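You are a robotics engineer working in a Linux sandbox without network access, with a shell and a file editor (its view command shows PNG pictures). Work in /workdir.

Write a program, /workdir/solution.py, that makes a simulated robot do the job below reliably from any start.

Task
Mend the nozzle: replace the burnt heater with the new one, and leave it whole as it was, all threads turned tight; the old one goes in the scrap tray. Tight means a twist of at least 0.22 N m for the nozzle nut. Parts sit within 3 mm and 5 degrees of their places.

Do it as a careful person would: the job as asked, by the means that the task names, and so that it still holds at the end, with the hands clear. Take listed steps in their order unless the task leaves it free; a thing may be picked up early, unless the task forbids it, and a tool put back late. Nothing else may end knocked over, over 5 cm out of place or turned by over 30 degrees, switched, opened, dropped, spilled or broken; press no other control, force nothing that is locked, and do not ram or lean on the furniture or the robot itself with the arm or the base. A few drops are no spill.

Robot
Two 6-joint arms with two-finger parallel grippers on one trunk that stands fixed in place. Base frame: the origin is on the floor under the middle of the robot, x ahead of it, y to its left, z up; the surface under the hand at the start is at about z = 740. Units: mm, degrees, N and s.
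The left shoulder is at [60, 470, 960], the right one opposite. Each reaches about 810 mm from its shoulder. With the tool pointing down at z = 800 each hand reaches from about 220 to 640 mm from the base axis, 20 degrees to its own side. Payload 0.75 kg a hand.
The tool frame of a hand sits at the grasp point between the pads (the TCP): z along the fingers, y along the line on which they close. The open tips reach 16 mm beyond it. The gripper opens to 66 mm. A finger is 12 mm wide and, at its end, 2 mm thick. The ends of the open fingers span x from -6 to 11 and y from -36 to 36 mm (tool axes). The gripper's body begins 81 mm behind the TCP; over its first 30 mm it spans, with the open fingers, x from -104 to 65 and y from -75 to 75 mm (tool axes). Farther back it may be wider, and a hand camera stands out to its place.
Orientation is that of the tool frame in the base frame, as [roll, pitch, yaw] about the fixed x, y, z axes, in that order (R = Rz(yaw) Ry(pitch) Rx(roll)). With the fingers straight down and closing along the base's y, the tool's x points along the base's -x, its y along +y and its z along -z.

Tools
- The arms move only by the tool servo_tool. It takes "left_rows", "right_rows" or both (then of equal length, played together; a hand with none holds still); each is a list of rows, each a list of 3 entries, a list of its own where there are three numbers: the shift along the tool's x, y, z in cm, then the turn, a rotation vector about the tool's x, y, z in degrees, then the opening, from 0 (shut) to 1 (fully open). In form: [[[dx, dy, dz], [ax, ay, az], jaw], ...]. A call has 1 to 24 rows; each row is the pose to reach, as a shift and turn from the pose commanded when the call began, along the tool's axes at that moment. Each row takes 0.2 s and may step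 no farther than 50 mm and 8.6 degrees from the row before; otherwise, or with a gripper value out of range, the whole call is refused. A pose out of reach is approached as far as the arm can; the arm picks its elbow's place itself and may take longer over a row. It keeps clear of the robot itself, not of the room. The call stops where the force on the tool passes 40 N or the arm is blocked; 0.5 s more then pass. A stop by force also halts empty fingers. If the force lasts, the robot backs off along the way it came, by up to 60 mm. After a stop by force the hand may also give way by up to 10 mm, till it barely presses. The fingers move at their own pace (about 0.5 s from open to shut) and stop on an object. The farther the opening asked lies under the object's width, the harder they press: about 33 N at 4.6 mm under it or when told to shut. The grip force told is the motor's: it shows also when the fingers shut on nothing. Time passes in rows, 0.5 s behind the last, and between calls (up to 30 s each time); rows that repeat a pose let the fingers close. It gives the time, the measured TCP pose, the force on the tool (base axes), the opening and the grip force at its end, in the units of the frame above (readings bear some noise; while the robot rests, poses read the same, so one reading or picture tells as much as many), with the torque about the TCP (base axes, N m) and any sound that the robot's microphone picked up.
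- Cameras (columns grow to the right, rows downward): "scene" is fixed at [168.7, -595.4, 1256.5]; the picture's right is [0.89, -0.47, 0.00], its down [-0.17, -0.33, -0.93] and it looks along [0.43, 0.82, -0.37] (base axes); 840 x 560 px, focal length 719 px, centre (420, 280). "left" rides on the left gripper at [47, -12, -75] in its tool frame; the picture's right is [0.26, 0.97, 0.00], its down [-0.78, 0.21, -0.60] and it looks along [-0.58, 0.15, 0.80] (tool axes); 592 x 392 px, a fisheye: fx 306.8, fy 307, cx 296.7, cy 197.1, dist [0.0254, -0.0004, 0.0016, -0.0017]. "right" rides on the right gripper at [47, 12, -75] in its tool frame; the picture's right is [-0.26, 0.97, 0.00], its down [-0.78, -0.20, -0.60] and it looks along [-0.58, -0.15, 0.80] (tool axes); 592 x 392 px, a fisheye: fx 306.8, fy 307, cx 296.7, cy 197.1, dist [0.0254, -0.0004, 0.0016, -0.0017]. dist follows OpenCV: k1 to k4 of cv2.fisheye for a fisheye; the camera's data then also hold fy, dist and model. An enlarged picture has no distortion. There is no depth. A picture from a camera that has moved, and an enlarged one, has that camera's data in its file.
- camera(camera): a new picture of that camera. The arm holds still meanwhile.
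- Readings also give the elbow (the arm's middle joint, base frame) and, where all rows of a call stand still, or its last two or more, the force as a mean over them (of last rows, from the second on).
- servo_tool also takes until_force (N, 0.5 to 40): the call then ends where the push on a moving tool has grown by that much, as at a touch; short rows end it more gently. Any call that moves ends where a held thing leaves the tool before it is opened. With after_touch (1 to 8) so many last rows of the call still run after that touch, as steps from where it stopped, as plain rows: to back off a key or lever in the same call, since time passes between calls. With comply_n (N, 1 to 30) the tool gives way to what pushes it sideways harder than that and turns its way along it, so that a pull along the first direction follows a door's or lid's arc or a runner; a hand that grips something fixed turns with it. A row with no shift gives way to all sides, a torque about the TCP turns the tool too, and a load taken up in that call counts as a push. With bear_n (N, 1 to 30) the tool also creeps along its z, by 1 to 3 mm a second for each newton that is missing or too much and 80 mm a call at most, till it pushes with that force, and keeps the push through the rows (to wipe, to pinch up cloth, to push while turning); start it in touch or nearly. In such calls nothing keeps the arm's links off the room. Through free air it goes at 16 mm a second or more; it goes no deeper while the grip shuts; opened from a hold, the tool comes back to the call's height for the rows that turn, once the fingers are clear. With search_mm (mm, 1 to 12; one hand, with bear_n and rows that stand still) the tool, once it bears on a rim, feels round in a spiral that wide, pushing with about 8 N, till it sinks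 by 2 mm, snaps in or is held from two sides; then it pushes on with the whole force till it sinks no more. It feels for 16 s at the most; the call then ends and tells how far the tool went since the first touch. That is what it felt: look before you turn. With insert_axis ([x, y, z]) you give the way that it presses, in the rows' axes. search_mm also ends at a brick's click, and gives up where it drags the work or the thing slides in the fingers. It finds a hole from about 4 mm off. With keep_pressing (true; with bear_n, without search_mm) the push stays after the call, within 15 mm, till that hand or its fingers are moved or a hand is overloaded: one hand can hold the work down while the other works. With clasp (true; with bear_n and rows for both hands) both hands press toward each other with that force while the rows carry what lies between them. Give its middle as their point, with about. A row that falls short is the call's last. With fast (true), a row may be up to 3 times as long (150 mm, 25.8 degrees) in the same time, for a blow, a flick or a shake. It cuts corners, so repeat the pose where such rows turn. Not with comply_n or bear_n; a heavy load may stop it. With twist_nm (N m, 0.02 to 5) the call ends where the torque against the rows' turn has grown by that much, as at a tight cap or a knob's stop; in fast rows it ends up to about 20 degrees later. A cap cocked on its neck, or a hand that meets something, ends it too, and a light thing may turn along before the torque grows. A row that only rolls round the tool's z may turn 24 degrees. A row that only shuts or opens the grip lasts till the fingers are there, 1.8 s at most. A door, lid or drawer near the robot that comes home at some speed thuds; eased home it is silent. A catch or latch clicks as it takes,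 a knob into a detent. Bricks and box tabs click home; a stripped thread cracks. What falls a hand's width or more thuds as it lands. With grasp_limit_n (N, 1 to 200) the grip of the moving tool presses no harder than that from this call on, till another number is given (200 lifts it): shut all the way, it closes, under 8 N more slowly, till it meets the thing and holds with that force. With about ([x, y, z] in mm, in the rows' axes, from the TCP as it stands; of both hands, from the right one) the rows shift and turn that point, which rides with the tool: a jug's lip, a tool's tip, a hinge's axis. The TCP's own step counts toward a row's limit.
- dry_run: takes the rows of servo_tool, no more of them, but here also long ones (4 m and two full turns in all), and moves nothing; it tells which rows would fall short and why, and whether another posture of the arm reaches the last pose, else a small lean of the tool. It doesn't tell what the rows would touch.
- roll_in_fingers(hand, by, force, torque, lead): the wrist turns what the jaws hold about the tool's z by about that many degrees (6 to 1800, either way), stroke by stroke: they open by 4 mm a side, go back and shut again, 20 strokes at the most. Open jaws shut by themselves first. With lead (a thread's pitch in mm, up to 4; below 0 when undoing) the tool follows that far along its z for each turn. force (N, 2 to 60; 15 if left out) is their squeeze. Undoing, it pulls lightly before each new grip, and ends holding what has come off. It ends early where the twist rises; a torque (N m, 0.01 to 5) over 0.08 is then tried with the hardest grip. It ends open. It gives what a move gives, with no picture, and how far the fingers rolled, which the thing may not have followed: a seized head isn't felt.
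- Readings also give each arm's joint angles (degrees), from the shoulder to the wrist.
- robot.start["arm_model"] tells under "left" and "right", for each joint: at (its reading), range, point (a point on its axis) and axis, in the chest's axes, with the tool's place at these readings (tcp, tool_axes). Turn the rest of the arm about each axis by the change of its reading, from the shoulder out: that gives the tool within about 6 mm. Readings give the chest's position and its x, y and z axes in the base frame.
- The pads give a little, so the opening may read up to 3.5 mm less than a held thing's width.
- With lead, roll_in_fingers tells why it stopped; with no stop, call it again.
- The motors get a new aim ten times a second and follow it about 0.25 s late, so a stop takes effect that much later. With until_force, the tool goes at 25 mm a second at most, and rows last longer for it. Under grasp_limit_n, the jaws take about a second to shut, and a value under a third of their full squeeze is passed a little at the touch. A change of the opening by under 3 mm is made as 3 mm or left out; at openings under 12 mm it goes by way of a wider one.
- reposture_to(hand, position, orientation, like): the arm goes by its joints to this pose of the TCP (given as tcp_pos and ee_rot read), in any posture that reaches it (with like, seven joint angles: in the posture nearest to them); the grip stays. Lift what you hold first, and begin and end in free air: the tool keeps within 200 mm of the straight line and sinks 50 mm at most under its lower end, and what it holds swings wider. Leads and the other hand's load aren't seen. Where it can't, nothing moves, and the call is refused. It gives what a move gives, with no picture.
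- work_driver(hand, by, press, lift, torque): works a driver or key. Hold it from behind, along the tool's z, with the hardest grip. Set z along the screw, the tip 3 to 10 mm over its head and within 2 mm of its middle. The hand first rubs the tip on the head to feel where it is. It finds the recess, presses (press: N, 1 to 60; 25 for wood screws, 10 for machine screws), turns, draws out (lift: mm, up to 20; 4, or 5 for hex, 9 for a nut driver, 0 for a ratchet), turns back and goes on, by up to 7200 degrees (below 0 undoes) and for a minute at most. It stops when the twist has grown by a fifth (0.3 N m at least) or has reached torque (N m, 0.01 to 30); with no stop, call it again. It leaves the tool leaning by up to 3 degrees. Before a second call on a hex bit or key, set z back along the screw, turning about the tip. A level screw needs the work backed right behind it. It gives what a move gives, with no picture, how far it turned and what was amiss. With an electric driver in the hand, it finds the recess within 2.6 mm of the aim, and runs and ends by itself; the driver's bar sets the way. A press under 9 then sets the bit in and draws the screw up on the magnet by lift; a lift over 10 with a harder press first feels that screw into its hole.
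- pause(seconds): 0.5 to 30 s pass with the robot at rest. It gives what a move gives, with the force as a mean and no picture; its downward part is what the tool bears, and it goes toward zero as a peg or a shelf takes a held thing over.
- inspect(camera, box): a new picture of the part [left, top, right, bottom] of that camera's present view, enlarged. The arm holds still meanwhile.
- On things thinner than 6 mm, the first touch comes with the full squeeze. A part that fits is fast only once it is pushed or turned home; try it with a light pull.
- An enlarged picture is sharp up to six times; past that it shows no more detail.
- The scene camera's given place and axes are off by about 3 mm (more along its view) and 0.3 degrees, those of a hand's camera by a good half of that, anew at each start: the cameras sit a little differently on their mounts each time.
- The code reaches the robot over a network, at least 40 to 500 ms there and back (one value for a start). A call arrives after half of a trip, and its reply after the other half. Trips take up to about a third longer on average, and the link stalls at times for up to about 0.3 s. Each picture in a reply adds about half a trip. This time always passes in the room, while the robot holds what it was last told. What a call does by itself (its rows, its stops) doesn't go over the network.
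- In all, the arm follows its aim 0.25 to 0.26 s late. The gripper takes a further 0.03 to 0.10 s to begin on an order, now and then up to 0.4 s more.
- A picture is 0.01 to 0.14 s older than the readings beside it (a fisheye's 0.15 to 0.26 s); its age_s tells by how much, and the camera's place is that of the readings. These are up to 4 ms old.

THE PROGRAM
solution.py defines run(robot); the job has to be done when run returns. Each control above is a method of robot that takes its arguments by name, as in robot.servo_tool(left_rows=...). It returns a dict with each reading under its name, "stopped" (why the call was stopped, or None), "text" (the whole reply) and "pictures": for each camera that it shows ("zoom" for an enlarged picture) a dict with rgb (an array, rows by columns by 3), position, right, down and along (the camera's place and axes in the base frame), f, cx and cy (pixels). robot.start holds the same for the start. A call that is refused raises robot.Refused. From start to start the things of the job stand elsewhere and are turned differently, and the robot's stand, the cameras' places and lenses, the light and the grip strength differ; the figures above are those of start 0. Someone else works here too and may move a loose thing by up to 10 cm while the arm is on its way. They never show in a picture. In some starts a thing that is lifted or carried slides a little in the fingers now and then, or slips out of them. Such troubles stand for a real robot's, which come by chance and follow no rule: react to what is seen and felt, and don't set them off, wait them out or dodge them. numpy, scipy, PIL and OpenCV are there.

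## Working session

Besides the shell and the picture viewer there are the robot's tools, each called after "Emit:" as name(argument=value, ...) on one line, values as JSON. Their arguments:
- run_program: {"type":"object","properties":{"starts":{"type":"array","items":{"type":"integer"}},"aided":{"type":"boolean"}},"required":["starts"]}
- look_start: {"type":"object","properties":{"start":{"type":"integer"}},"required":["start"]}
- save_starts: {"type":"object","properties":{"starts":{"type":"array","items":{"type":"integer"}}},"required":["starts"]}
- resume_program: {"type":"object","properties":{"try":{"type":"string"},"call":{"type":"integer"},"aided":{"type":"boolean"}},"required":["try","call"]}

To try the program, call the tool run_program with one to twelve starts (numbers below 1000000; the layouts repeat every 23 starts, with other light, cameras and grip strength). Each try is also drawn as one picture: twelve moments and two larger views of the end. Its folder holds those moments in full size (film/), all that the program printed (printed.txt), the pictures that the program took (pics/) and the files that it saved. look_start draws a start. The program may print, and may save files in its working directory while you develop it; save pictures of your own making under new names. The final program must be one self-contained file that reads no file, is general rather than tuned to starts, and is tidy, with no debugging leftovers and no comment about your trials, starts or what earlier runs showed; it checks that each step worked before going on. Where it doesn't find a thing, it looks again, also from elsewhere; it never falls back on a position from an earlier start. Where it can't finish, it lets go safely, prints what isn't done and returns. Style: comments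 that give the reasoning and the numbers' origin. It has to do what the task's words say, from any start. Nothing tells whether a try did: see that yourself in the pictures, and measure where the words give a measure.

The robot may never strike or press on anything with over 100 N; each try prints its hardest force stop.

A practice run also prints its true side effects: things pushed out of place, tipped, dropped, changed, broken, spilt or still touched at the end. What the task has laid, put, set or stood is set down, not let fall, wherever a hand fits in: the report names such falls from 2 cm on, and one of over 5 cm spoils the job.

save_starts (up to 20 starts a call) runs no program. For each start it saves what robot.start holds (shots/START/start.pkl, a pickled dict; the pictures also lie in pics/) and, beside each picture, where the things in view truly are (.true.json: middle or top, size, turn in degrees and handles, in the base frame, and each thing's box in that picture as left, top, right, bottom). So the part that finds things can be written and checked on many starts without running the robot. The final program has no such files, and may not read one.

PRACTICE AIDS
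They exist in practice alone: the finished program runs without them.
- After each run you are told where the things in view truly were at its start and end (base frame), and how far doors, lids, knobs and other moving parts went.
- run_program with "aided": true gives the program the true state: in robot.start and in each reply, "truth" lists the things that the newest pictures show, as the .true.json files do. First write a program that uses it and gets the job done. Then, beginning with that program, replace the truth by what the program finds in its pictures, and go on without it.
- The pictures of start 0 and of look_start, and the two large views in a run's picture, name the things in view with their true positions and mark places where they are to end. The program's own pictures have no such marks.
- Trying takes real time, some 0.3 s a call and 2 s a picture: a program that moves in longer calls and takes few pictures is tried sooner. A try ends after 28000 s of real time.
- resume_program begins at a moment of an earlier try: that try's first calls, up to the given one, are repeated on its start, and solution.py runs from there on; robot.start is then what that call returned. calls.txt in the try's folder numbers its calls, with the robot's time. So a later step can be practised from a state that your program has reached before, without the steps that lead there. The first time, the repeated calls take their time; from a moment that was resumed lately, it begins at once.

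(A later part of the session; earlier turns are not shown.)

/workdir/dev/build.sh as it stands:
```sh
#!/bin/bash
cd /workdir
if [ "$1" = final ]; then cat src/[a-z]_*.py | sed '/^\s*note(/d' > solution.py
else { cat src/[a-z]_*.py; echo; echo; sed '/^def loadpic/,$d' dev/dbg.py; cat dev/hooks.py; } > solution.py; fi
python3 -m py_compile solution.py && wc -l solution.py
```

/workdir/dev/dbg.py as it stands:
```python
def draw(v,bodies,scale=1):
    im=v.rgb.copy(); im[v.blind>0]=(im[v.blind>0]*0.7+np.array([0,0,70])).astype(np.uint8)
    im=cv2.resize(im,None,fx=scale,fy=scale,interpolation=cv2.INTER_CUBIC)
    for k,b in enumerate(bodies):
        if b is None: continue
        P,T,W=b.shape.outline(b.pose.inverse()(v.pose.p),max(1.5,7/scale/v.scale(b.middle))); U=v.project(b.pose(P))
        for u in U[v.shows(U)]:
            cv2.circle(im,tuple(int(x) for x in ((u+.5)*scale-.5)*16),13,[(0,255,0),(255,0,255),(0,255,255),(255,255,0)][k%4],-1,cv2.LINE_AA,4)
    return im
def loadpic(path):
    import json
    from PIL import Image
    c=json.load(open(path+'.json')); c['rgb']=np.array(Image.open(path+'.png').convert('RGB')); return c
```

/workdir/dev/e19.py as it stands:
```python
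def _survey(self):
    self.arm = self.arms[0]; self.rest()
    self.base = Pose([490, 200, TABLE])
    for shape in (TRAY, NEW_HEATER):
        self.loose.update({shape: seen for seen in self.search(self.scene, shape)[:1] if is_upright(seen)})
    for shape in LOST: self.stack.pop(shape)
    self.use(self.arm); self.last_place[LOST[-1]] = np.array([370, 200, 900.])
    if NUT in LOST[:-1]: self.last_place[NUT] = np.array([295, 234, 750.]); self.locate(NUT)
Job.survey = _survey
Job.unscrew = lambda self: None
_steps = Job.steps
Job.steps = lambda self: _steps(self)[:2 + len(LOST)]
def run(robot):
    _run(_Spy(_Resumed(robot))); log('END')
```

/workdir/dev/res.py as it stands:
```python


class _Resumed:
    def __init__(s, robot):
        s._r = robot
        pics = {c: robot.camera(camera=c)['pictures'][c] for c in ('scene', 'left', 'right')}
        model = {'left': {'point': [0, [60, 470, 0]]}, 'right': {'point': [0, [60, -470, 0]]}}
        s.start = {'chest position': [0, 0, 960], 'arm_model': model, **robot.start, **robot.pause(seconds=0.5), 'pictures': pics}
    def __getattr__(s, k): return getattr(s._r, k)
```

```bash
cd /workdir; cat src/d_job.py
```

```text
# ---------------------------------------------------------------- the bench

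LIKELY, SURE = 0.3, 0.48  # support for a closer look, and to trust a fit; right fits get 0.55 to 0.85
WHOLE = 0.6  # share of a loose part's outline that has to be in view
RESTING = ((20, 20, 0.3), (0.05, 0.05, 10))  # leeway of a thing that rests on the table
SEAT = {OLD_HEATER: RING_TOP, NEW_HEATER: RING_TOP, COVER: RING_TOP, NUT: NUT_FREE}
POST_TILT = 15  # lean of the hand at the post: enough for reach, little enough to see the base
DECK = Body(Shape("deck", [Solid((200, 600), 38, 100)]), Pose([DECK_FRONT - 200, 0, TABLE]))
# Its straight edges would pass for a lying part's, so a search masks it: in pieces, since the fisheye bends
# long lines, and but for an outer 12 mm, by which the camera's place may be off.
DECK_MASK = [Solid((200, 62), 38, 100).hull(-12) + DECK.pose.p + y * Y for y in range(-550, 551, 100)]


def standing(shape, point):
    return Body(shape, Pose([point[0], point[1], TABLE]))


def lying(shape, point, direction):
    """A part on its side, its top toward a compass direction."""
    body = standing(shape, point).turned(turn(Z, direction) @ turn(Y, 90))
    return body.shifted((shape.radius - shape.height / 2) * Z)


def postures(shape, point):
    """The outlines that a thing at rest on the table can have."""
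    if shape.round:
        return [standing(shape, point)] + [lying(shape, point, a) for a in range(0, 180, 15)]
    return [standing(shape, point).turned(turn(Z, a)) for a in range(0, 180, 15)]


def is_upright(body):
    return body.pose.axis[2] > 0.95


def is_sure(seen, support):
    """Whether a part's fit can be trusted.  In the deck's shadow its lower edges are lost, which costs about 0.1."""
    return seen is not None and support > SURE - 0.1 * is_by_deck(seen.middle)


def spread(a, b):
    """Distance of two points seen from above."""
    return np.linalg.norm((a - b)[:2])


class Clutter:
    """What stands on the table besides the known things, as far as pictures from above have shown it.

    A thing also hides the table behind it, so only what no picture shows as bare counts.  Its
    height doesn't show; it is taken to be somewhat over that of the tallest part.
    """
    step, shape = 5, Shape("clutter", [Solid(5, 0, 85)])
    places = MIDDLE + grid(700, step)
    side = round(np.sqrt(len(places)))

    def __init__(self):
        self.seen, self.bare = np.zeros((2, self.side, self.side), bool)
        self.gaps = np.full(self.bare.shape, np.inf)

    def enter(self, view):
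        # Far places show too inexactly, and those next to the deck lie in its shadow.
        clear = (np.linalg.norm(self.places - view.pose.p, axis=1) < 650) & (DECK.distance(self.places) > 85)
        pixels = view.project(self.places).reshape(self.side, self.side, 2)
        seen = view.shows(pixels) & clear.reshape(self.side, self.side)
        hits = seen & view.cluttered(pixels, 0.6)  # the edges of shadows are weaker
        # Blurring drops the grain and widens a thing by what two pictures may disagree.
        taken = cv2.GaussianBlur(hits.astype(np.float32), (0, 0), 10 / self.step) > 0.15
        self.seen |= seen
        self.bare |= seen & ~taken
        cells = cv2.distanceTransform((self.bare | ~self.seen).astype(np.uint8), cv2.DIST_L2, 5)
        self.gaps = self.step * np.minimum(cells, self.side)

    def distance(self, points):
        cells = np.clip(np.round((points - self.places[0]) / self.step).astype(int), 0, self.side - 1)
        return np.maximum(self.gaps[cells[:, 0], cells[:, 1]], points[:, 2] - TABLE - self.shape.height)


class Bench:
    """What is known of the things on the table, and the ways to look at them and move among them."""

    def __init__(self, robot):
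        self.robot = robot
        self.arms = [Arm(robot, "left"), Arm(robot, "right")]
        self.arm = None  # the one at work; the other rests
        self.scene_lens, self.scene_error = Camera(robot.start["pictures"]["scene"]), Pose(np.zeros(3))
        self.base = None  # pose of the nozzle's plate
        self.stack = {COVER: RING_TOP, OLD_HEATER: RING_TOP, NUT: NUT_SEAT}
        self.loose, self.clutter = {}, Clutter()
        self.last_place = {}  # where a hand last had or saw a thing
        self.looks = 0  # from above, counted to vary them

    @property
    def nozzle(self):
        hidden = HEATERS if COVER in self.stack else ()
        return Body(nozzle_shape({s: z for s, z in self.stack.items() if s not in hidden}), self.base)

    def on_post(self, shape, height):
        return Body(shape, Pose(self.base(height * Z)))

    def is_on_post(self, body):
        return spread(body.pose.p, self.base.p) < 15  # the neck keeps any other part 25 mm off

    def bodies(self, but=()):
        known = [DECK, *self.loose.values()] + ([self.nozzle] if self.base else [])
        return [body for body in known if body.shape not in but]

    def obstacles(self, but=()):
        return [self.clutter, *self.bodies(but)]

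    def nearest_arm(self, point):
        return min(self.arms, key=lambda arm: spread(arm.shoulder, point))

    # Moving

    def clearance(self, tool):
        """How near the hand at this pose, with its load, comes to the table and the known things."""
        hulls = [HAND_HULL, *finger_hulls(FULL_OPENING)] + ([self.arm.held.points()] if self.arm.held else [])
        points = tool(np.concatenate(hulls))
        return min([points[:, 2].min() - TABLE] + [body.distance(points).min() for body in self.obstacles()])

    def travel(self, goal):
        """Go up, across by the joints and down, as high as the things on the way ask for.

        Longer ways are high enough for a load to clear unknown things as tall as the parts.
        Known ones are passed at 22 mm, since the shoulder's friction alone is worth 20 mm at the hand.
        """
        if not self.arm.in_step:
            self.arm.get_in_step()
        arm, start = self.arm, self.arm.pose
        if row_count(start, goal, 30) < 3:
            return arm.move(goal)
        lowest = TABLE + (140 if spread(start.p, goal.p) > 150 else 0)
        for height in np.clip(max(start.p[2], goal.p[2]), lowest, TABLE + 250) + np.arange(0, 260, 20):
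            up, over = (pose.shifted(max(0, height - pose.p[2]) * Z) for pose in (start, goal))
            first, last = arm.aim(up), arm.aim(over)
            count = max(row_count(up, over, 30), int(np.abs(last - first).max() / 4))
            across = [first + share * (last - first) for share in eased(count)]
            if all(self.clearance(arm.as_true(arm.pose_at(joints))) > 22 for joints in across):
                return arm.follow(arm.line(start, up, 30) + across + arm.line(over, goal, 30))
        raise Trouble("there is no free way for the hand")

    def rest(self):
        """Draw the hand back and up, clear of the work, the other arm and the scene camera's view."""
        heading = -62 * np.sign(self.arm.shoulder[1])
        self.travel(Pose(self.arm.shoulder + turn(Z, heading) @ [300, 0, 120], hand_turn(heading, 0)))

    def use(self, arm):
        if arm is not self.arm:
            self.rest()
            self.arm, arm.in_step = arm, False  # a stop of one arm resets the command of both
        if self.base and not arm.calibrated:
            self.view_nozzle()

    def stand_off(self, point, short, height, tilt, roll=0.0):
        """Bring the hand to a look-out short of a point.

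        At such heights it reaches from 260 to 500 mm from its shoulder; the farther it must stay, the more it leans.
        """
        heading, away = self.arm.heading(point), spread(point, self.arm.shoulder)
        radius = np.clip(away - short, 260, 500)
        tilt = np.clip(tilt + np.degrees(np.arctan2(away - short - radius, height + 150)), -10, 25)
        place = self.arm.shoulder + turn(Z, heading) @ X * radius
        self.travel(Pose([*place[:2], TABLE + height], hand_turn(heading, tilt) @ turn(Z, roll)))

    # Looking

    def scene(self, points=None, margin=0.0):
        """A picture by the scene camera, enlarged to these points if any."""
        if points is None:
            picture = self.robot.camera(camera="scene")["pictures"]["scene"]
        else:
            box = self.scene_lens.moved(self.scene_error).box(points, margin)
            picture = self.robot.inspect(camera="scene", box=box)["pictures"]["zoom"]
        return View(picture).moved(self.scene_error)

    def look_down(self, place, aside):
        """Bring a hand's camera over a place, each time to another side of it.

        So what misled or hid behind a finger once doesn't again.  Steps by the golden angle never repeat.
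        """
        self.looks += 1
        if spread(place, self.arm.shoulder) > 680 or is_by_deck(place):
            self.use(self.nearest_arm(place))
        aim = place + aside * turn(Z, 137 * self.looks) @ X
        if not is_by_deck(place):
            return self.stand_off(aim, 60, 300, -10)
        aim[0] = DECK_FRONT + 80  # the camera looks ahead, so the wrist rolls till it faces the deck
        self.stand_off(aim, 0, 240, 0, np.clip(self.arm.heading(aim) % 360 - 180, -150, 150))

    def outlooks(self, around=None):
        """Bring one camera after another to bear on the table; yields the way to take its pictures."""
        near = [] if around is None else [around] * 3
        others = [np.array([x, y, TABLE]) for x in (370, 630, DECK_FRONT) for y in (120, -120, 400, -400)]
        for place in near + [None] + sorted(others, key=lambda other: spread(other, near[0] if near else MIDDLE)):
            with another_try():
                if place is None:
                    self.rest()
                else:
                    self.look_down(place, 70)
                yield self.scene if place is None else self.arm.view

    def sight(self, look, body, slack, leeway, variants=()):
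        """Fit a body that is within `slack` mm of its supposed place, in an enlarged picture."""
        view = look(body.points(), slack + 6)
        away = np.linalg.norm(body.middle - view.pose.p)
        nearer = [other for other in self.loose.values()
                  if other.shape not in (body.shape, TRAY) and np.linalg.norm(other.middle - view.pose.p) < away]
        if self.arm.held:
            nearer.append(self.arm.load())
        view = view.masked([hull for other in nearer for hull in other.hulls(1.5)])
        spacing = np.clip(slack / 6, 1.5, 4)
        guesses = [body] + sweep(view, [body, *variants], slack, spacing, 3 + len(variants) // 4)
        return view, *best_fit(view, guesses, spacing, leeway, WHOLE if body.shape.round else 0.3)

    def examine(self, look, body, slack):
        """Fit a loose thing.

        A cover or nut is taken to be the other way round where that is better by 0.12, more than the ratings scatter.
        """
        turned = [body.turned(turn(Z, a)) for a in (-8, 8)]
        if body.shape is TRAY:  # held to the table: its inner edges would pass for the outer ones from farther off
            down = (TABLE - body.pose.p[2]) * Z
            return self.sight(look, body.shifted(down), 25, RESTING, [other.shifted(down) for other in turned])[1:]
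        leeway, variants = ((20, 20, 3), (2, 2, 10)), [body.shifted(z * Z) for z in (-8, 8)]
        view, seen, support = self.sight(look, body, slack, leeway, variants + ([] if is_upright(body) else turned))
        if seen and body.shape in (COVER, NUT):
            other, rating = best_fit(view, [seen.flipped()], 1.5, leeway, WHOLE)
            if other and rating + rate_ends(view, other) > support + rate_ends(view, seen) + 0.12:
                seen, support = other, rating
        return seen, support

    def find_nozzle(self):
        """The round stem is found first, whatever the plate's turn; then the plate."""
        whole = nozzle_shape({COVER: RING_TOP, NUT: NUT_SEAT}, coloured=True)
        for look in self.outlooks():
            view = look()
            stems = sweep(view, [standing(Shape("stem", whole.solids[2:]), MIDDLE)], 450, 5)
            guesses = [best for stem in stems for best in shortlist(
                view, [Body(whole, stem.pose).turned(turn(Z, a)) for a in range(-90, 90, 10)], grid(8, 4), 4, 1)]
            seen, support = best_fit(view, guesses, 3, RESTING if look == self.scene else (20, 6))
            if support > SURE:
                return Pose([*seen.pose.p[:2], TABLE], turn(Z, bearing(seen.pose.R @ X)))
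        raise Trouble("the nozzle was not found")

    def holds_up(self, seen, support):
        """Whether a fit is good and could be true.

        A part can't be inside another thing, and lies on the table or the nozzle's plate, give or take 14 mm.
        """
        if not seen or not seen.shape.round:
            return support > LIKELY
        return (is_sure(seen, support) and -14 < seen.points()[:, 2].min() - TABLE < 24
                and all(other.distance(seen.middle[None])[0] > 10 for other in self.bodies([seen.shape, TRAY])))

    def search(self, look, shape):
        """Fits of a loose thing, the best first; each patch of its size and colour is enlarged.

        A lying part shows little more than two straight edges, as print does too, so it needs table round it.
        """
        known = DECK_MASK + [hull for body in self.bodies([shape, TRAY, DECK.shape])  # a part may rest on the plate
                             for hull in body.hulls(1.5)[body.shape.name == "nozzle":]]
        view, finds = look().masked(known), []
        for place in view.patches(shape):
            if not view.masked([hull for seen, _ in finds for hull in seen.hulls(4)]).shows(view.project(place)):
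                continue
            first, *others = postures(shape, place)
            slack = max(0.1 * np.linalg.norm(place - view.pose.p), 0.6 * shape.radius)
            _, rough, support = self.sight(lambda *box: look(*box).masked(known), first, slack, RESTING, others)
            if support > LIKELY and (is_upright(rough) or is_by_deck(rough.middle) or view.table_round(rough) > 0.45):
                seen, support = self.examine(look, rough, 8)
                if self.holds_up(seen, support):
                    finds.append((seen, support))
        return [seen for seen, _ in sorted(finds, key=lambda find: -find[1])]

    def find(self, look, shape):
        """Enter a loose thing if a camera shows it; a part has to bear a second look from above."""
        for seen in self.search(look, shape):
            if shape is not TRAY:
                self.look_down(seen.middle, 25)
                seen, support = self.examine(self.arm.view, seen, 30)
                if not self.holds_up(seen, support):
                    continue
            self.loose[shape] = seen
            return True
        return False

    def find_on_post(self, shape, low, high):
        """Enter a part in the stack if it shows on the post with its foot between these heights."""
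        part = self.on_post(shape, low)
        view = self.arm.view(np.r_[part.points(), self.on_post(shape, high).points()], 6)
        raised = [part.shifted(z * Z) for z in np.arange(0, high - low + 1, 1.5)]
        guesses = shortlist(view, raised, grid(1.5, 1.5), 1.5, 4)
        seen, support = best_fit(view, guesses, 1.5, ((0.3, 0.3, 10), 0.3))
        self.stack.pop(shape, None)
        self.last_place[shape] = part.middle
        if support > SURE - 0.06:  # the post fills the opening, so fewer edges match
            self.stack[shape] = seen.pose.p[2] - TABLE
        note("on post", shape.name, self.stack.get(shape))
        return shape in self.stack

    def find_upright(self, shape):
        """Enter a part in the stack if it has slid down the post, however far."""
        self.view_nozzle()
        return self.find_on_post(shape, SEAT[shape] - 6, COLLAR_TOP + 2)

    def find_askew(self, shape):
        """Enter a part among the loose ones if it has fallen on the tip and hangs there like a hat on a peg."""
        self.use(self.nearest_arm(self.base.p))
        self.view_nozzle()
        hung = [Body(shape, Pose(self.base((COLLAR_TOP + z) * Z), turn(Z, way) @ turn(Y, lean)))
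                for z in (-4, 3, 10) for lean in range(15, 76, 15) for way in range(0, 360, 30)]
        view = self.arm.view(np.concatenate([body.points() for body in hung]), 6)
        seen, support = best_fit(view, shortlist(view, hung, grid(8, 2), 2, 8), 2, (8, 15), WHOLE)
        note("askew", shape.name, support)
        if support > SURE and self.is_on_post(seen):
            self.loose[shape] = seen
        return shape in self.loose

    def locate(self, shape):
        """Where a thing is; a missing one is searched for, in the likeliest places first."""
        if shape not in self.stack and shape not in self.loose:
            last = self.last_place.get(shape)
            at_nozzle = last is not None and spread(last, self.base.p) < 60
            if not (at_nozzle and self.find_upright(shape)
                    or any(self.find(look, shape) for look in self.outlooks(last))
                    or at_nozzle and self.find_askew(shape)):
                raise Missing(f"the {shape.name} was not found")
        return self.on_post(shape, self.stack[shape]) if shape in self.stack else self.loose[shape]

    def view_nozzle(self):
        self.stand_off(self.base.p, 75, 215, POST_TILT)
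        self.calibrate()

    def calibrate(self, close=False):
        """Look at the nozzle and put any difference down to the arm's readings.

        close: the hand has moved little since the last look, so only its position is corrected.
        """
        arm, nozzle = self.arm, self.nozzle
        # Ever wider searches; the last covers a camera that is 6 degrees off at half a metre.
        tries = [(4, (3, 0.05))] * close + [(6, (5, 0.5)), (16, (20, 2))] * arm.calibrated + [(55, (20, 8))]
        variants = [nozzle.shifted(z * Z).turned(turn(Z, a)) for z in (-14, 0, 14) for a in (-4, 0, 4)]
        for slack, leeway in tries:
            _, seen, support = self.sight(arm.view, nozzle, slack, leeway, variants if slack > 20 else [])
            if support > LIKELY and slack > 20:  # a first rough fit is followed by a sharper picture
                _, seen, support = self.sight(arm.view, seen, 6, leeway)
            if support > SURE:
                return arm.correct(nozzle.pose @ seen.pose.inverse())
        raise Trouble("the hand's camera does not show the nozzle as it should be")

    def fit_load(self, view, bodies, swings=range(-12, 13, 3), spacing=1.25):
        """Fit the held part, trying these poses swung between the pads and slid along them by up to 15 mm."""
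        tool = self.arm.pose
        swung = [Body(body.shape, body.pose.turned(turn(tool.R @ Y, a), tool.p)) for body in bodies for a in swings]
        slides = grid(15, spacing, tool.R @ X, tool.axis)
        # The camera's mount is up to 2 mm off, so even a centred part can show to one side.
        guesses = [guess for y in (-1.6, 0, 1.6)
                   for guess in shortlist(view, swung, slides + y * tool.R @ Y, spacing, 2)]
        return best_fit(view, bodies[:1] + guesses, 1.2, (5, 5), WHOLE - 0.05)  # the fingers hide a little more

    def measure_load(self):
        """See how the part sits in the fingers.

        If it isn't near where it was, every way in which the pads can still hold it is tried in the whole picture.
        """
        arm, load = self.arm, self.arm.load()
        if not arm.holds():
            raise Trouble(f"the fingers are {arm.opening:.0f} mm apart and don't hold the {load.shape.name}")
        seen, support = self.fit_load(arm.view(load.points(), 11), [load])
        if support < SURE:
            centred = load.shifted(arm.pose.p - load.middle)
            slid = [centred.shifted(share * load.shape.height * load.pose.axis) for share in np.linspace(-0.6, 0.6, 5)]
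            rough = self.fit_load(arm.view(), slid, range(-60, 61, 5), 2.5)[0] or load
            seen, support = self.fit_load(arm.view(rough.points(), 11), [rough])
        if support < SURE:
            raise Trouble(f"the {load.shape.name} does not show in the fingers as it should")
        arm.held = Body(load.shape, arm.pose.inverse() @ seen.pose)

    def chart(self, place):
        """Look at the table round a place and enter the clutter; returns the picture."""
        self.stand_off(place, 60, 300, -10)
        view = self.arm.view().masked(self.arm.load().hulls(3) if self.arm.held else [])
        self.clutter.enter(view.masked([hull for body in self.bodies([DECK.shape]) for hull in body.hulls(20)]))
        return view

    def chart_table(self, last_arm):
        for arm in sorted(self.arms, key=lambda arm: arm is last_arm):
            self.use(arm)
            for share in (0.8, 0.4):
                self.chart(np.array([400, share * arm.shoulder[1], TABLE]))

    def spots(self, shape, middle):
        """Bare places on the table round a point, the handiest first.

        A place needs 70 mm to the known things, for the open hand, and 42 mm of plain table in a
        picture, for the unknown ones.  The fingers hide some places, so it may take several looks.
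        """
        def cost(place):  # near its shoulder an arm works with a stretched wrist and lands less surely
            return spread(place, middle) + 2 * max(0, 400 - spread(place, self.nearest_arm(place).shoulder))

        places = middle + grid(200, 25)
        room = np.min([body.distance(places + 5 * Z) for body in self.bodies([shape])], axis=0)
        unseen, bare = sorted(places[room > 70], key=cost), []
        for _ in range(4):
            if unseen and len(bare) < 15:
                view = self.chart(unseen[0])
                bare += [place for place in unseen if view.is_bare(place, 42)]
                unseen = [place for place in unseen[1:] if not view.shows(view.project(place + grid(30, 30))).all()]
        return sorted({tuple(place): place for place in bare}.values(), key=cost)
```

```bash
cd /workdir; cat src/c_arm.py; grep -n "" runs/033_start280/calls.txt | sed -n 150,230p | cut -c1-150
```

```text
# ---------------------------------------------------------------- arm

UPPER, FORE, HAND = 305.8, 300.0, 200.0  # link lengths from the arm model; HAND is wrist to TCP
REACH = 588.0  # shoulder to wrist; the robot stops following a little beyond this
# Joint ranges (waist, shoulder, elbow, forearm roll, wrist pitch, wrist roll) with some margin;
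# the wrist pitch also keeps clear of the stretched wrist and of the hand meeting the forearm.
RANGE = np.array([[-120, -45, 20, -100, 15, -165], [120, 79, 150, 100, 106, 165]])
# Command minus reading for a joint that is falling (first row) or rising: friction and weight.
# They hold with the wrist 420 mm out; the shoulder's 2.2 degrees between the two are 20 mm at the hand.
LAG = np.array([[-0.09, -2.45, -0.78, -0.08, -0.15, -0.1], [0.14, -0.2, 0.05, 0.08, 0.22, 0.1]])
STILL = np.array([0.02, 0.07, 0.04, 0.05, 0.05, 0.2])  # joint steps too small to be worth making
DOWN = np.diag([-1.0, 1.0, -1.0])  # fingers down, camera on the -x side
FULL_OPENING = 66.0


def hand_turn(heading, tilt):
    """Fingers down, then leaning by `tilt` toward the compass heading; the camera is behind them."""
    return turn(Z, heading) @ DOWN @ turn(Y, -tilt)


def finger_hulls(opening):
    """Both fingers in the tool frame, as wedges traced from the hand camera's pictures."""
    sections = ((17, -3, 9, 4), (-45, -12, 28, 26), (-62, -14, 34, 32))  # z, x from, x to, thickness
    return [np.array([(x, side * (opening / 2 + y), z) for z, low, high, thick in sections
                      for x in (low, high) for y in (0, thick)], float) for side in (1, -1)]


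# The gripper's body as the description gives it, the camera, and the way up to the wrist.
HAND_HULL = np.array([(x, y, z) for x in np.linspace(-104, 65, 8) for y in np.linspace(-75, 75, 7) for z in (-81, -111)]
                     + [(47 + x, y, -70) for x in (-20, 20) for y in (-32, 0, 32)]
                     + [(x, y, z) for x in (-55, 0, 55) for y in (-45, 0, 45) for z in (-140, -170, -200, -230)], float)


def eased(count):
    """Shares of a way for `count` rows, starting and ending gently."""
    return (1 - np.cos(np.pi * np.arange(1, count + 1) / count)) / 2


def row_count(a, b, pace):
    """Rows for an eased move whose fastest row goes `pace` mm or a sixth as many degrees."""
    return max(1, int(np.ceil(1.57 * max(np.linalg.norm(b.p - a.p), 6 * np.linalg.norm(rotvec(b.R @ a.R.T))) / pace)))


class Arm:
    """One arm with its gripper and camera.

    reading is the pose that the motors report, pose the true one as last calibrated, and
    command the pose last asked for, from which the robot counts the rows of a call.  The robot
    doesn't tell its command, so that is only an estimate while the arm is not in_step.
    """

    def __init__(self, robot, side):
        self.robot, self.side = robot, side
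        self.shoulder = np.add(robot.start["chest position"], robot.start["arm_model"][side]["point"][1])
        self.error = Pose(np.zeros(3))  # true against read pose, in axes that turn with the waist
        self.calibrated = False
        self.jaw, self.held = 1.0, None
        self.barred = []  # poses on the way to which the arm was stopped
        self.note(robot.start)
        self.command, self.in_step = self.neutral(), False
        self.lens = Camera(robot.start["pictures"][side]).moved(self.reading.inverse())

    def note(self, reply):
        rotation = Rotation.from_euler("xyz", reply[self.side + "_ee_rot"], degrees=True)
        self.reading = Pose(reply[self.side + "_tcp_pos"], rotation.as_matrix())
        self.opening = reply[self.side + "_opening"]
        self.twist = self.reading.axis @ reply[self.side + "_torque"]
        self.posture = list(reply[self.side + "_joint angles"])

    # Geometry

    def joints(self, pose):
        wrist = pose.p - HAND * pose.axis - self.shoulder
        bend = np.arccos(np.clip((wrist @ wrist - UPPER ** 2 - FORE ** 2) / (2 * UPPER * FORE), -1, 1))
        lean = (np.arctan2(np.hypot(wrist[0], wrist[1]), wrist[2])
                - np.arctan2(FORE * np.sin(bend), UPPER + FORE * np.cos(bend)))
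        m = (turn(Z, bearing(wrist)) @ turn(Y, np.degrees(lean + bend))).T @ pose.R
        return np.r_[bearing(wrist), np.degrees([lean, bend, np.arctan2(m[1, 2], m[0, 2]), np.arccos(m[2, 2]),
                                                 np.arctan2(m[2, 1], -m[2, 0])])]

    def pose_at(self, joints):
        pose = Pose(self.shoulder)
        for angle, axis, length in zip(joints, (Z, Y, Y, Z, Y, Z), (0, UPPER, FORE, 0, HAND, 0)):
            pose = pose @ Pose(np.zeros(3), turn(axis, angle)) @ Pose(length * Z)
        return pose

    def heading(self, point):
        return bearing(point - self.shoulder)

    def as_true(self, pose):
        waist = turn(Z, self.heading(pose.p))
        return Pose(pose.p + waist @ self.error.p, waist @ self.error.R @ waist.T @ pose.R)

    def as_read(self, pose):
        waist = turn(Z, self.heading(pose.p - turn(Z, self.heading(pose.p)) @ self.error.p))
        return Pose(pose.p - waist @ self.error.p, waist @ self.error.R.T @ waist.T @ pose.R)

    @property
    def pose(self):
        return self.as_true(self.reading)

    def correct(self, motion):
        """Take it that the hand truly is where this motion brings its supposed pose."""
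        true, waist = motion @ self.pose, turn(Z, self.heading(self.reading.p))
        self.error = Pose(waist.T @ (true.p - self.reading.p), waist.T @ true.R @ self.reading.R.T @ waist)
        self.calibrated = True

    def stretch(self, pose):
        return np.linalg.norm(pose.p - HAND * pose.axis - self.shoulder)

    def reaches(self, pose, spare):
        """Whether the arm gets to a pose with so many millimetres, and a fifth as many degrees, to spare."""
        read = self.as_read(pose)
        joints = self.joints(read)
        return min(REACH - self.stretch(read), *5 * (joints - RANGE[0]), *5 * (RANGE[1] - joints)) > spare

    def shuns(self, pose):
        return any(np.linalg.norm(pose.p - other.p) < 90 and np.linalg.norm(rotvec(pose.R @ other.R.T)) < 8
                   for other in self.barred)

    def aim(self, pose):
        """Joint angles for a true pose, short of their stops; beyond its reach the hand leans outward."""
        read = self.as_read(pose)
        across = turn(Z, self.heading(read.p)) @ -Y
        for _ in range(200):
            if self.stretch(read) < REACH:
                return np.clip(self.joints(read), RANGE[0] - 8, RANGE[1] + 8)
            read = read.turned(turn(across, 0.2), read.p)
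        raise Trouble("a pose is out of reach")

    def fingers(self):
        return [self.pose(hull) for hull in finger_hulls(self.opening)]

    def load(self):
        """The held part where it is in the room."""
        return Body(self.held.shape, self.pose @ self.held.pose)

    def holds(self):
        """Whether the opening fits the held part.  The pads give, so it reads about 1 mm under the width."""
        return self.held is not None and abs(self.opening - (2 * self.held.shape.radius - 1)) < 2.5

    # Motion

    def call(self, rows, end, **options):
        """Play rows that end at the command `end`; returns why they were stopped, if they were."""
        try:
            reply = self.robot.servo_tool(**{self.side + "_rows": rows}, **options)
        except self.robot.Refused as refusal:
            raise Trouble(f"the {self.side} arm refused a move: {refusal}") from refusal
        self.note(reply)
        self.command = end
        fell_short = [line for line in reply["text"].splitlines() if "out of reach" in line]
        stopped = reply["stopped"] or " ".join(fell_short) or None
        if stopped:  # the robot has put its command back to about where the hand got
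            self.command, self.in_step = self.neutral(), False
        return stopped

    def get_in_step(self):
        """Ask outright for the pose that the hand is at, so that the robot's command is known again."""
        pose = self.neutral()
        angles = Rotation.from_matrix(pose.R).as_euler("xyz", degrees=True)
        with contextlib.suppress(self.robot.Refused):  # too near to things; the estimate must do till later
            reply = self.robot.reposture_to(hand=self.side, position=pose.p.tolist(), orientation=angles.tolist(),
                                            like=self.posture)
            self.note(reply)
            self.command, self.in_step = pose, not reply["stopped"]

    def send(self, commands):
        steps = [self.command]
        for pose in commands:  # no row may go over 50 mm or 8.6 degrees
            last, count = steps[-1], row_count(steps[-1], pose, 75)
            steps += [last.towards(pose, (k + 1) / count) for k in range(count)]
        for first in range(1, len(steps), 24):
            part = steps[first:first + 24]
            shifts = [self.command.inverse() @ pose for pose in part]
            stopped = self.call([[(s.p / 10).tolist(), rotvec(s.R).tolist(), self.jaw] for s in shifts], part[-1])
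            if stopped:
                if "held thing" not in stopped:
                    self.barred.append(self.as_true(commands[-1]))
                raise Trouble(f"the {self.side} arm did not get there ({stopped})")

    def lags(self, joints):
        """The farther out the wrist is, the more the shoulder has to lift and the more the arm sags."""
        out = np.sin(np.radians([joints[1], joints[1] + joints[2]])) @ [UPPER, FORE]
        lag = LAG.copy()
        lag[0, 1] += np.interp(out, [300, 420, 590], [0.85, 0, -0.25])
        lag[1, 1] += np.interp(out, [300, 420, 590], [0.15, 0, -0.25])
        lag[1, 2] += np.interp(out, [480, 590], [0, -0.25])
        return lag

    def neutral(self):
        """The command in the middle of the friction, at which the hand stays and pushes on nothing."""
        at = self.joints(self.reading)
        return self.pose_at(at + self.lags(at).mean(0))

    def follow(self, aims):
        """Run through joint angles, each joint led by the lag that belongs to its direction."""
        at = self.joints(self.reading)
        lag, commands = self.joints(self.command) - at, []
        for aim in aims:
            moving = np.abs(aim - at) > STILL
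            lag = np.where(moving, np.where(aim > at, *self.lags(aim)[::-1]), lag)
            if not commands:  # take up the friction first, so that all joints start together
                commands.append(at + lag)
            at = np.where(moving, aim, at)
            commands.append(at + lag)
        self.send([self.pose_at(joints) for joints in commands + commands[-1:]])

    def line(self, start, goal, pace):
        return [self.aim(start.towards(goal, share)) for share in eased(row_count(start, goal, pace))]

    def move(self, *goals, pace=18.0):
        """Go through true poses in straight lines."""
        self.follow([aim for a, b in zip((self.pose, *goals), goals) for aim in self.line(a, b, pace)])

    def settle(self, goal, within):
        """Come down on a pose till the hand is within so many millimetres of it sideways.

        Most of a miss is chance, so the hand mainly tries again; only what the tries have
        in common is offset, soonest in height.  The waist alone can be nudged reliably.
        """
        waist, misses, trim = turn(Z, self.heading(goal.p)), [], np.zeros(3)
        for _ in range(7):
            miss = waist.T @ (goal.p - self.pose.p)
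            if abs(miss[2]) < 2 and np.hypot(miss[0], miss[1]) < within:
                return
            if abs(miss[2]) < 2 and abs(miss[0]) < 0.8 * within:
                self.move(self.pose.shifted(miss[1] * waist @ Y))
                continue
            aim = goal.shifted(waist @ trim)
            self.move(*([aim] if miss[2] < -8 else [aim.shifted(10 * Z), aim]), pace=8)
            misses.append(waist.T @ (aim.p - self.pose.p))
            if misses[-1][2] < -9:  # in free air the hand ends at most 4 mm over its aim
                raise Trouble("something is in the way of the hand")
            trim = np.sum(misses, axis=0) / (len(misses) + np.array([2, 2, 0.5]))

    def press(self, goal, depth):
        """Lower the hand to `depth` mm under a pose; how far above that pose it was held up.

        The soft arm pushes with about 0.8 N for each millimetre that it falls short.
        """
        self.move(goal.shifted(-depth * Z), pace=6)
        return self.pose.p[2] - goal.p[2]

    def relax(self):
        self.send([self.neutral()])

    def set_jaw(self, opening, **options):
        """Four rows last long enough for a gripper that begins half a second late."""
        self.jaw = min(1.0, opening / FULL_OPENING)
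        self.call([[[0, 0, 0], [0, 0, 0], self.jaw]] * 4, self.command, **options)

    def roll(self, degrees, advance=0.0, pace=23.5, **options):
        """Turn the wrist alone, clockwise as seen from behind, and advance along the fingers.

        Returns why it was stopped, if it was.
        """
        count = int(np.ceil(abs(degrees) / pace))
        for first in range(0, count, 24):
            shares = np.arange(1, min(24, count - first) + 1) / count
            rows = [[[0, 0, advance / 10 * share], [0, 0, degrees * share], self.jaw] for share in shares]
            end = self.command @ Pose(advance * shares[-1] * Z, turn(Z, degrees * shares[-1]))
            stopped = self.call(rows, end, **options)
            if stopped:  # at a twist, the robot puts back only the roll of its command
                self.command = self.pose_at([*self.joints(end)[:5], self.joints(self.reading)[5]])
                return stopped
        return None

    # Pictures

    def view(self, points=None, margin=0.0):
        """A picture by the hand's camera, enlarged to these points if any, with the fingers masked."""
        if points is None:
            picture = self.robot.camera(camera=self.side)["pictures"][self.side]
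        else:
            box = self.lens.moved(self.pose).box(points, margin)
            picture = self.robot.inspect(camera=self.side, box=box)["pictures"]["zoom"]
        view = View(picture)
        self.reading = view.pose @ self.lens.pose.inverse()  # the joints may have crept since the last reply
        return view.moved(self.pose @ self.reading.inverse()).masked(self.fingers())
150:150 400.2 s servo_tool
151:151 402.0 s servo_tool
152:152 404.6 s servo_tool
153:153 406.4 s servo_tool
154:154 406.6 s inspect
155:155 415.2 s servo_tool
156:156 418.2 s servo_tool
157:157 418.4 s camera
158:158 423.2 s servo_tool
159:159 424.2 s reposture_to
160:160 429.0 s servo_tool
161:161 429.2 s camera
162:162 432.8 s servo_tool
163:163 433.1 s camera
164:164 436.6 s servo_tool
165:165 437.6 s reposture_to
166:166 442.2 s servo_tool
167:167 442.5 s camera
168:168 446.0 s servo_tool
169:169 446.3 s camera
170:170 449.9 s servo_tool
171:171 450.2 s camera
172:172 455.0 s servo_tool
173:173 455.3 s camera
174:174 459.4 s servo_tool
175:175 460.4 s reposture_to
176:176 466.0 s servo_tool
177:177 468.2 s servo_tool
178:178 468.5 s inspect
179:179 474.2 s servo_tool
180:180 474.4 s inspect
181:181 481.8 s servo_tool
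182:182 484.0 s servo_tool
183:183 485.8 s servo_tool
184:184 488.0 s servo_tool
185:185 489.9 s servo_tool
186:186 490.2 s inspect
187:187 497.2 s servo_tool
188:188 503.4 s servo_tool
189:189 504.4 s servo_tool
190:190 506.3 s servo_tool
191:191 508.9 s servo_tool
192:192 510.7 s servo_tool
193:193 511.7 s reposture_to
194:194 517.3 s servo_tool
195:195 522.1 s servo_tool
196:196 522.3 s camera
197:197 522.9 s inspect
198:198 524.2 s inspect
199:199 525.7 s inspect
200:200 529.0 s inspect
201:201 531.9 s inspect
202:202 533.4 s inspect
203:203 536.2 s inspect
204:204 539.2 s inspect
205:205 541.2 s inspect
206:206 543.9 s inspect
207:207 546.3 s inspect
208:208 549.0 s inspect
209:209 551.2 s inspect
210:210 557.3 s servo_tool
211:211 557.6 s camera
212:212 558.1 s inspect
213:213 562.0 s inspect
214:214 564.0 s inspect
215:215 566.6 s inspect
216:216 570.6 s inspect
217:217 573.7 s inspect
218:218 575.2 s inspect
219:219 578.1 s inspect
220:220 581.4 s inspect
221:221 585.6 s inspect
222:222 588.4 s inspect
223:223 593.1 s inspect
224:224 595.4 s inspect
225:225 598.0 s inspect
226:226 603.6 s servo_tool
227:227 603.9 s camera
228:228 604.6 s inspect
229:229 607.4 s inspect
230:230 609.8 s inspect
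```

```bash
cd /workdir; cat runs/035_start274/log.txt | cut -c1-260 | head -80; cat dev/hooks.py
```

```text
[230s #2]   follow rest<_survey 10 at [ 202.6  206.3 1080.5] miss [ 0.31 -1.93 -0.4 ] way [-1 -1  1 -1 -1  1] lag [-0.26 -1.48  0.01 -0.38 -0.13 -0.01]
[230s #4] fit f001 sight<search scrap tray 0.15 [113.06 207.75 739.99] axis [ 0.01 -0.  ] share 0.26
[230s #5] fit f002 sight<search scrap tray 0.23 [ 109.13 -445.47  740.  ] axis [0. 0.] share 0.27
[230s #7] fit f003 sight<search new heater 0.66 [589.3  134.61 740.06] axis [-0.    0.02] share 1.00
[230s #8] fit f004 sight<examine new heater 0.75 [582.46 152.91 749.72] axis [-0.09 -0.13] share 1.00
[230s #9] fit f005 sight<search new heater 0.19 [116.47 115.6  755.15] axis [53.44 20.66] share 0.51
[230s #10] fit f006 sight<search new heater 0.05 [ 105.71 -426.97  755.15] axis [57.22 -2.95] share 0.26
[230s #11] fit f007 sight<search new heater 0.15 [ 130.19 -522.67  755.16] axis [40.53 40.5 ] share 0.55
[230s #12] fit f008 sight<search new heater 0.21 [117.86  97.37 755.15] axis [52.14 23.75] share 0.53
[230s #13] fit f009 sight<search new heater 0.14 [111.15 183.12 755.17] axis [56.63  8.73] share 0.49
[230s #14] fit f010 sight<search new heater 0.18 [121.7   52.66 755.16] axis [49.26 29.26] share 0.52
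[230s #15] fit f011 sight<search new heater 0.22 [121.43  50.11 755.15] axis [50.32 27.4 ] share 0.56
[230s #16] fit f012 sight<search new heater 0.18 [119.72  55.68 755.15] axis [52.5  22.95] share 0.54
[262s #17]   follow stand_off<view_nozzle 16 at [424.7 239.5 954.3] miss [1.31 1.29 0.7 ] way [ 1  1  1 -1 -1  0] lag [ 0.33 -0.02 -0.25 -0.08 -0.08  0.21]
[262s #18] fit f013 sight<calibrate nozzle 0.79 [498.25 207.85 739.21] axis [-2.23 -2.95] share 1.00
[262s #19] fit f014 sight<calibrate nozzle 0.77 [498.53 207.28 739.06] axis [-2.07 -2.97] share 1.00
[262s #19]   corrected by [-2.73  0.76  1.49] [-3.63  0.12  1.48] error [-2.73  0.76  1.49] [-3.63  0.12  1.48]
[275s #20]   follow stand_off<look_down 12 at [ 273.93  287.16 1040.79] miss [-0.27 -0.65 -0.79] way [-1 -1  1  1  1 -1] lag [-0.33 -1.63  0.13  0.24  0.26 -0.06]
[275s #22] fit f015 sight<search nozzle nut 0.31 [469.99 253.79 757.06] axis [-0.88 57.29] share 1.00
[275s #23] fit f016 sight<examine nozzle nut 0.44 [495.29 254.24 715.41] axis [-0.87 57.16] share 1.00
[275s #23] fit f017 examine<search nozzle nut 0.35 [497.94 276.31 709.4 ] axis [  0.59 -57.28] share 1.00
[275s #24] fit f018 sight<search nozzle nut 0.46 [214.38 115.03 757.06] axis [-12.4   55.94] share 0.53
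[275s #25] fit f019 sight<examine nozzle nut 0.41 [214.01 114.46 755.8 ] axis [-11.83  56.06] share 0.53
[275s #25] fit f020 examine<search nozzle nut 0.28 [209.13 140.   758.  ] axis [ 11.79 -56.07] share 0.47
[275s #26] fit f021 sight<search nozzle nut 0.33 [379.77 595.12 757.04] axis [-51.56  24.98] share 1.00
[275s #27] fit f022 sight<examine nozzle nut 0.27 [373.01 582.02 771.94] axis [-51.59  24.93] share 1.00
[275s #27] fit f023 examine<search nozzle nut 0.24 [351.76 596.65 768.26] axis [ 51.53 -24.96] share 1.00
[275s #28] fit f024 sight<search nozzle nut 0.50 [723.04 202.97 757.12] axis [12.18 55.98] share 1.00
[275s #29] fit f025 sight<search nozzle nut 0.50 [722.93 203.08 757.23] axis [12.29 55.96] share 1.00
[275s #30] fit f026 sight<search nozzle nut 0.21 [209.42 130.67 756.99] axis [10.92 56.24] share 0.65
[275s #31] fit f027 sight<search nozzle nut 0.06 [248.14 364.13 757.06] axis [-57.29   0.64] share 0.64
[275s #32] fit f028 sight<search nozzle nut 0.50 [722.81 203.15 757.11] axis [12.37 55.94] share 1.00
[275s #33] fit f029 sight<search nozzle nut 0.05 [213.07 413.7  757.05] axis [57.2  -3.27] share 0.72
[275s #34] fit f030 sight<search nozzle nut 0.31 [486.02 159.55 757.08] axis [-57.29  -0.62] share 0.61
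[275s #35] fit f031 sight<examine nozzle nut 0.26 [479.5  155.43 747.83] axis [-57.29  -0.63] share 1.00
[275s #35] fit f032 examine<search nozzle nut 0.27 [454.88 155.4  748.32] axis [54.25  7.62] share 1.00
[323s #37]   follow stand_off<look_down 46 at [260.37 101.56 980.19] miss [-0.35 -0.24 -0.19] way [-1  1  1  1 -1  1] lag [-0.06 -0.16  0.03 -0.08 -0.02  0.05]
[323s #38] fit f033 sight<examine nozzle nut 0.52 [206.79 110.03 752.03] axis [-10.85  56.2 ] share 1.00
[323s #38] fit f034 examine<find nozzle nut 0.49 [204.41 134.6  761.72] axis [ 10.85 -56.2 ] share 1.00
[343s #41]   follow roll_out<bring 65 at [215.89 120.51 854.89] miss [-0.61 -1.54  0.14] way [ 1  1  1 -1 -1  1] lag [-0.03 -0.34  0.28 -0.21 -0.29 -0.03]
[343s #42] fit f035 sight<examine nozzle nut 0.53 [205.6  114.56 752.21] axis [-9.39 56.5 ] share 1.00
[343s #42] fit f036 examine<confirm nozzle nut 0.56 [201.3  139.39 751.26] axis [ 10.41 -56.31] share 1.00
[343s #42] NOTE roll out [203.55 126.89 752.51] [-0.16  0.99  0.02] [194.83 125.44 783.51]
[353s #44]   follow settle<roll_out 13 at [194.52 125.92 794.19] miss [ 0.56  0.11 -0.68] way [-1  1  1 -1 -1  1] lag [ 0.03  0.01 -0.07 -0.31 -0.17  0.47]
[355s #45] TEXT ["left hand out of reach, approached as far as the arm can: row 5 (row 5: the arm would meet the robot's body; short by 7.0 mm and 0.0 degrees)"]
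[358s #46]   follow roll_out<bring 7 at [213.28 129.8  852.69] miss [ 4.26 -1.05  6.74] way [ 1 -1 -1  1  1 -1] lag [-0.09 -3.09 -1.23  0.12  0.22 -0.18]
[360s #47] NOTE TROUBLE the left arm did not get there (left hand out of reach, approached as far as the arm can: row 5 (row 5: the arm would meet the robot's body; short by 7.0 mm and 0.0 degrees))
[377s #51]   follow stand_off<look_down 65 at [260.67 181.38 981.19] miss [-0.31 -0.61 -1.19] way [ 1 -1  1  1 -1  1] lag [-0.09 -1.86  0.19  0.3  -0.28 -0.  ]
[377s #53] fit f037 sight<search nozzle nut 0.52 [226.77 115.35 760.25] axis [-10.76  56.28] share 1.00
[377s #54] fit f038 sight<examine nozzle nut 0.55 [226.47 115.11 758.42] axis [-11.04  56.22] share 1.00
[377s #54] fit f039 examine<search nozzle nut 0.48 [217.1  134.42 740.78] axis [ 13.18 -55.41] share 1.00
[377s #55] fit f040 sight<search nozzle nut 0.15 [ 157.6  -290.33  757.08] axis [ 0.01 57.3 ] share 0.59
[377s #56] fit f041 sight<search nozzle nut 0.18 [ 158.06 -449.7   757.06] axis [ 0.14 57.3 ] share 0.59
[377s #57] fit f042 sight<search nozzle nut 0.16 [ 159.12 -124.95  757.03] axis [56.45  9.82] share 0.76
[377s #58] fit f043 sight<search nozzle nut 0.19 [157.21 441.6  757.03] axis [56.92 -6.58] share 0.71
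[377s #59] fit f044 sight<search nozzle nut 0.23 [156.88 382.91 757.05] axis [57.29 -0.97] share 0.61
[377s #60] fit f045 sight<search nozzle nut 0.19 [ 159.53 -154.1   757.07] axis [56.34 10.43] share 0.75
[377s #61] fit f046 sight<search nozzle nut 0.25 [157.99 348.84 756.98] axis [ 56.21 -11.11] share 0.61
[377s #62] fit f047 sight<search nozzle nut 0.54 [227.14 115.36 760.02] axis [-11.22  56.19] share 0.97
[377s #63] fit f048 sight<examine nozzle nut 0.55 [227.19 115.35 759.92] axis [-11.29  56.17] share 1.00
[377s #63] fit f049 examine<search nozzle nut 0.47 [216.7  133.66 739.09] axis [ 14.07 -54.85] share 1.00
[377s #64] fit f050 sight<search nozzle nut 0.16 [ 158.57 -148.66  757.07] axis [57.07  5.05] share 0.78
[410s #65]   follow stand_off<look_down 6 at [259.9  124.85 976.39] miss [ 0.88 -0.39  3.61] way [-1  1  1  1 -1 -1] lag [-0.06 -0.45 -0.29 -0.11  0.02  0.07]
[410s #66] fit f051 sight<examine nozzle nut 0.53 [226.78 113.74 760.49] axis [-10.95  56.23] share 1.00
[410s #66] fit f052 examine<find nozzle nut 0.51 [221.88 138.38 760.65] axis [ 11.06 -56.21] share 1.00
[430s #69]   follow roll_out<bring 65 at [223.14 122.4  848.19] miss [-0.1  -2.13  0.99] way [ 1  1  1 -1 -1  1] lag [-0.15 -0.28 -0.01 -0.12  0.05  0.25]
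[430s #70] fit f053 sight<examine nozzle nut 0.50 [222.84 117.93 753.69] axis [-9.63 56.45] share 1.00
[430s #70] fit f054 examine<confirm nozzle nut 0.51 [218.72 142.95 751.97] axis [ 10.11 -56.38] share 1.00
[430s #70] NOTE roll out [220.73 130.24 754.06] [-0.17  0.99  0.03] [198.01 126.37 770.06]
[440s #72]   follow settle<roll_out 14 at [200.48 125.72 781.09] miss [-1.52 -2.07 -1.03] way [-1  1  1 -1 -1  1] lag [-0.3  -0.16  0.36 -0.3  -0.33  0.2 ]
[442s #73]   follow settle<roll_out 4 at [198.4  126.12 780.89] miss [-0.88 -0.96 -1.51] way [-1  1  1 -1 -1  1] lag [-0.26  0.09  0.01  0.01 -0.06  0.09]
[447s #74]   follow roll_out<bring 19 at [246.45 132.76 766.39] miss [-1.35  1.73 -1.33] way [ 1  1 -1  1  1  1] lag [ 0.36 -0.08 -0.68  0.18  0.24  0.26]
[450s #75]   follow roll_out<bring 7 at [266.14 131.43 840.09] miss [-1.58  0.52 -1.23] way [ 1 -1 -1  1  1 -1] lag [ 0.2  -2.44 -0.5   0.14  0.14 -0.17]
[468s #79]   follow stand_off<look_down 66 at [261.3   89.57 980.89] miss [-1.07 -0.92 -0.89] way [-1  1 -1  1 -1  1] lag [-0.23 -0.4  -0.32  0.12 -0.37  0.12]
[468s #81] fit f055 sight<search nozzle nut 0.19 [ 160.73 -533.67  757.06] axis [-0.29 57.3 ] share 0.62
[468s #82] fit f056 sight<search nozzle nut 0.16 [176.79 349.64 757.03] axis [-55.86  12.74] share 0.56
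[468s #83] fit f057 sight<search nozzle nut 0.20 [ 159.8  -198.09  757.04] axis [56.45  9.8 ] share 0.74
[468s #84] fit f058 sight<search nozzle nut 0.15 [157.79  -4.51 757.01] axis [56.68  8.35] share 0.89
[468s #85] fit f059 sight<search nozzle nut 0.16 [ 160.96 -315.01  757.05] axis [56.34 10.44] share 0.58
[468s #86] fit f060 sight<search nozzle nut 0.17 [ 159.81 -199.91  757.09] axis [56.67  8.44] share 0.75


# ---- development hooks
import sys, pickle, hashlib
from PIL import Image
np.set_printoptions(precision=2, suppress=True, linewidth=200)
_LOG = open('log.txt', 'w'); _S = dict(n=0, t=0.0, calls=0)
def _fmt(a): return ' '.join(f'{x:.2f}' if isinstance(x, (float, np.floating)) else str(x) for x in a)
def log(*a): _LOG.write(f"[{_S['t']:.0f}s #{_S['calls']}] " + _fmt(a) + '\n'); _LOG.flush()
def note(*a): log('NOTE', *a)
def angle_between(a, b): return np.degrees(np.arccos(np.clip(a @ b, -1, 1)))
_best_fit = best_fit
def best_fit(view, guesses, slack, leeway, needed=0.3):
    body, support = _best_fit(view, guesses, slack, leeway, needed)
    _S['n'] += 1; who = sys._getframe(1).f_code.co_name + '<' + sys._getframe(2).f_code.co_name
    im = draw(view, [body]); cv2.putText(im, f"{_S['n']} {who} {support:.2f}", (4, 18), 0, .6, (255, 255, 0), 2)
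    Image.fromarray(im).save(f"f{_S['n']:03d}.jpg", quality=88)
    if body is not None: log(f"fit f{_S['n']:03d}", who, body.shape.name, float(support), body.pose.p, 'axis', np.degrees(body.pose.axis[:2]), 'share', float(visible_outline(view, body)[3].sum()))
    if body is not None: pickle.dump(dict(md5=hashlib.md5(view.rgb.tobytes()).hexdigest(), pose=(view.pose.p, view.pose.R), blind=cv2.imencode('.png', view.blind)[1], shape=body.shape.name, solids=[vars(x) for x in body.shape.solids], guesses=[(g.pose.p, g.pose.R) for g in guesses], slack=slack, leeway=leeway, needed=needed, who=who, result=(body.pose.p, body.pose.R, support)), open(f"f{_S['n']:03d}.pkl", 'wb'))
    else: log(f"fit f{_S['n']:03d}", who, None)
    return body, support
_correct = Arm.correct
def correct(self, motion):
    a = self.pose; _correct(self, motion); w = turn(Z, -self.heading(a.p))
    log('  corrected by', w @ (self.pose.p - a.p), w @ rotvec(motion.R), 'error', self.error.p, rotvec(self.error.R))
Arm.correct = correct
_follow = Arm.follow; _DATA = open('lag.txt', 'w')
def follow(self, aims):
    at = self.joints(self.reading); way = np.zeros(6)
    for aim in aims:
        mv = np.abs(aim - at) > STILL; way = np.where(mv, np.sign(aim - at), way); at = np.where(mv, aim, at)
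    _follow(self, aims); g = self.pose_at(aims[-1]); w = turn(Z, -self.heading(g.p)); q = self.joints(self.reading)
    who = sys._getframe(2).f_code.co_name + '<' + sys._getframe(3).f_code.co_name
    log('  follow', who, len(aims), 'at', self.pose.p, 'miss', w @ (g.p - self.reading.p), 'way', way.astype(int), 'lag', self.joints(self.command) - q)
    print(who, self.side, self.held.shape.name.replace(' ', '_') if self.held else '-', len(aims), *np.round(np.r_[q, way, self.joints(self.command) - q, w @ (g.p - self.reading.p)], 3), file=_DATA, flush=True)
Arm.follow = follow
_ml = Bench.measure_load
def measure_load(self):
    arm = self.arm; a = arm.held; _ml(self); h = arm.held
    log('  held', h.pose(GRIP_HEIGHT[h.shape] * Z), 'axis', np.degrees(np.arcsin(h.pose.axis[:2])), 'was', a.pose(GRIP_HEIGHT[h.shape] * Z), np.degrees(np.arcsin(a.pose.axis[:2])), 'opening', arm.opening)
Bench.measure_load = measure_load
class _Spy:
    def __init__(s, robot): s._r = robot
    def __getattr__(s, k):
        f = getattr(s._r, k)
        if k in ('start', 'Refused'): return f
        def g(**kw):
            r = f(**kw); _S['calls'] += 1; _S['t'] = r.get('clock', _S['t'])
            if r.get('stopped'): log('STOPPED', r['stopped'], [l for l in r['text'].split('\n') if 'force' in l or 'opening' in l or 'sound' in l or 'heard' in l])
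            elif any(w in r.get('text', '') for w in ('sound', 'heard', 'thud', 'click', 'crack', 'short')): log('TEXT', [l for l in r['text'].split('\n') if any(w in l for w in ('sound', 'heard', 'thud', 'click', 'crack', 'short'))])
            return r
        return g
_run = run
def run(robot):
    _run(_Spy(robot)); log('END')
_enter = Clutter.enter
def enter(self, view):
    _enter(self, view); _S['c'] = _S.get('c', 0) + 1
    pickle.dump(dict(rgb=cv2.imencode('.png', view.rgb)[1], blind=cv2.imencode('.png', view.blind)[1], pose=(view.pose.p, view.pose.R), size=view.size, focal=view.focal, centre=view.centre, fisheye=view.fisheye, first=self.__dict__.setdefault('n', _S['c'])), open(f"c{_S['c']:03d}.pkl", 'wb'))
    log('chart', _S['c'], 'cells', int((self.gaps == 0).sum()))
Clutter.enter = enter
```

```bash
cd /workdir; dev/build.sh; cat dev/res.py dev/e19.py >> solution.py; echo "LOST = [NUT, COVER]" >> solution.py; ls runs/033_start280 | head; cat runs/033_start280/printed.txt | tail -20
```

```text
1999 solution.py
calls.txt
film
film.png
pics
printed.txt
solution.py
Trying again, since the left arm did not get there (stopped in row 20 (left hand): the held thing left the tool; the commanded pose is now the measured one).
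Trying again, since the right arm did not get there (stopped in row 24 (right hand): the held thing left the tool; the commanded pose is now the measured one).
Stopped, since the cover tube was not found. Not done: take the cover off; put the burnt heater in the tray; fit the new heater; fit the cover; put the nut on; tighten the nut; have the tip in its seat.
```

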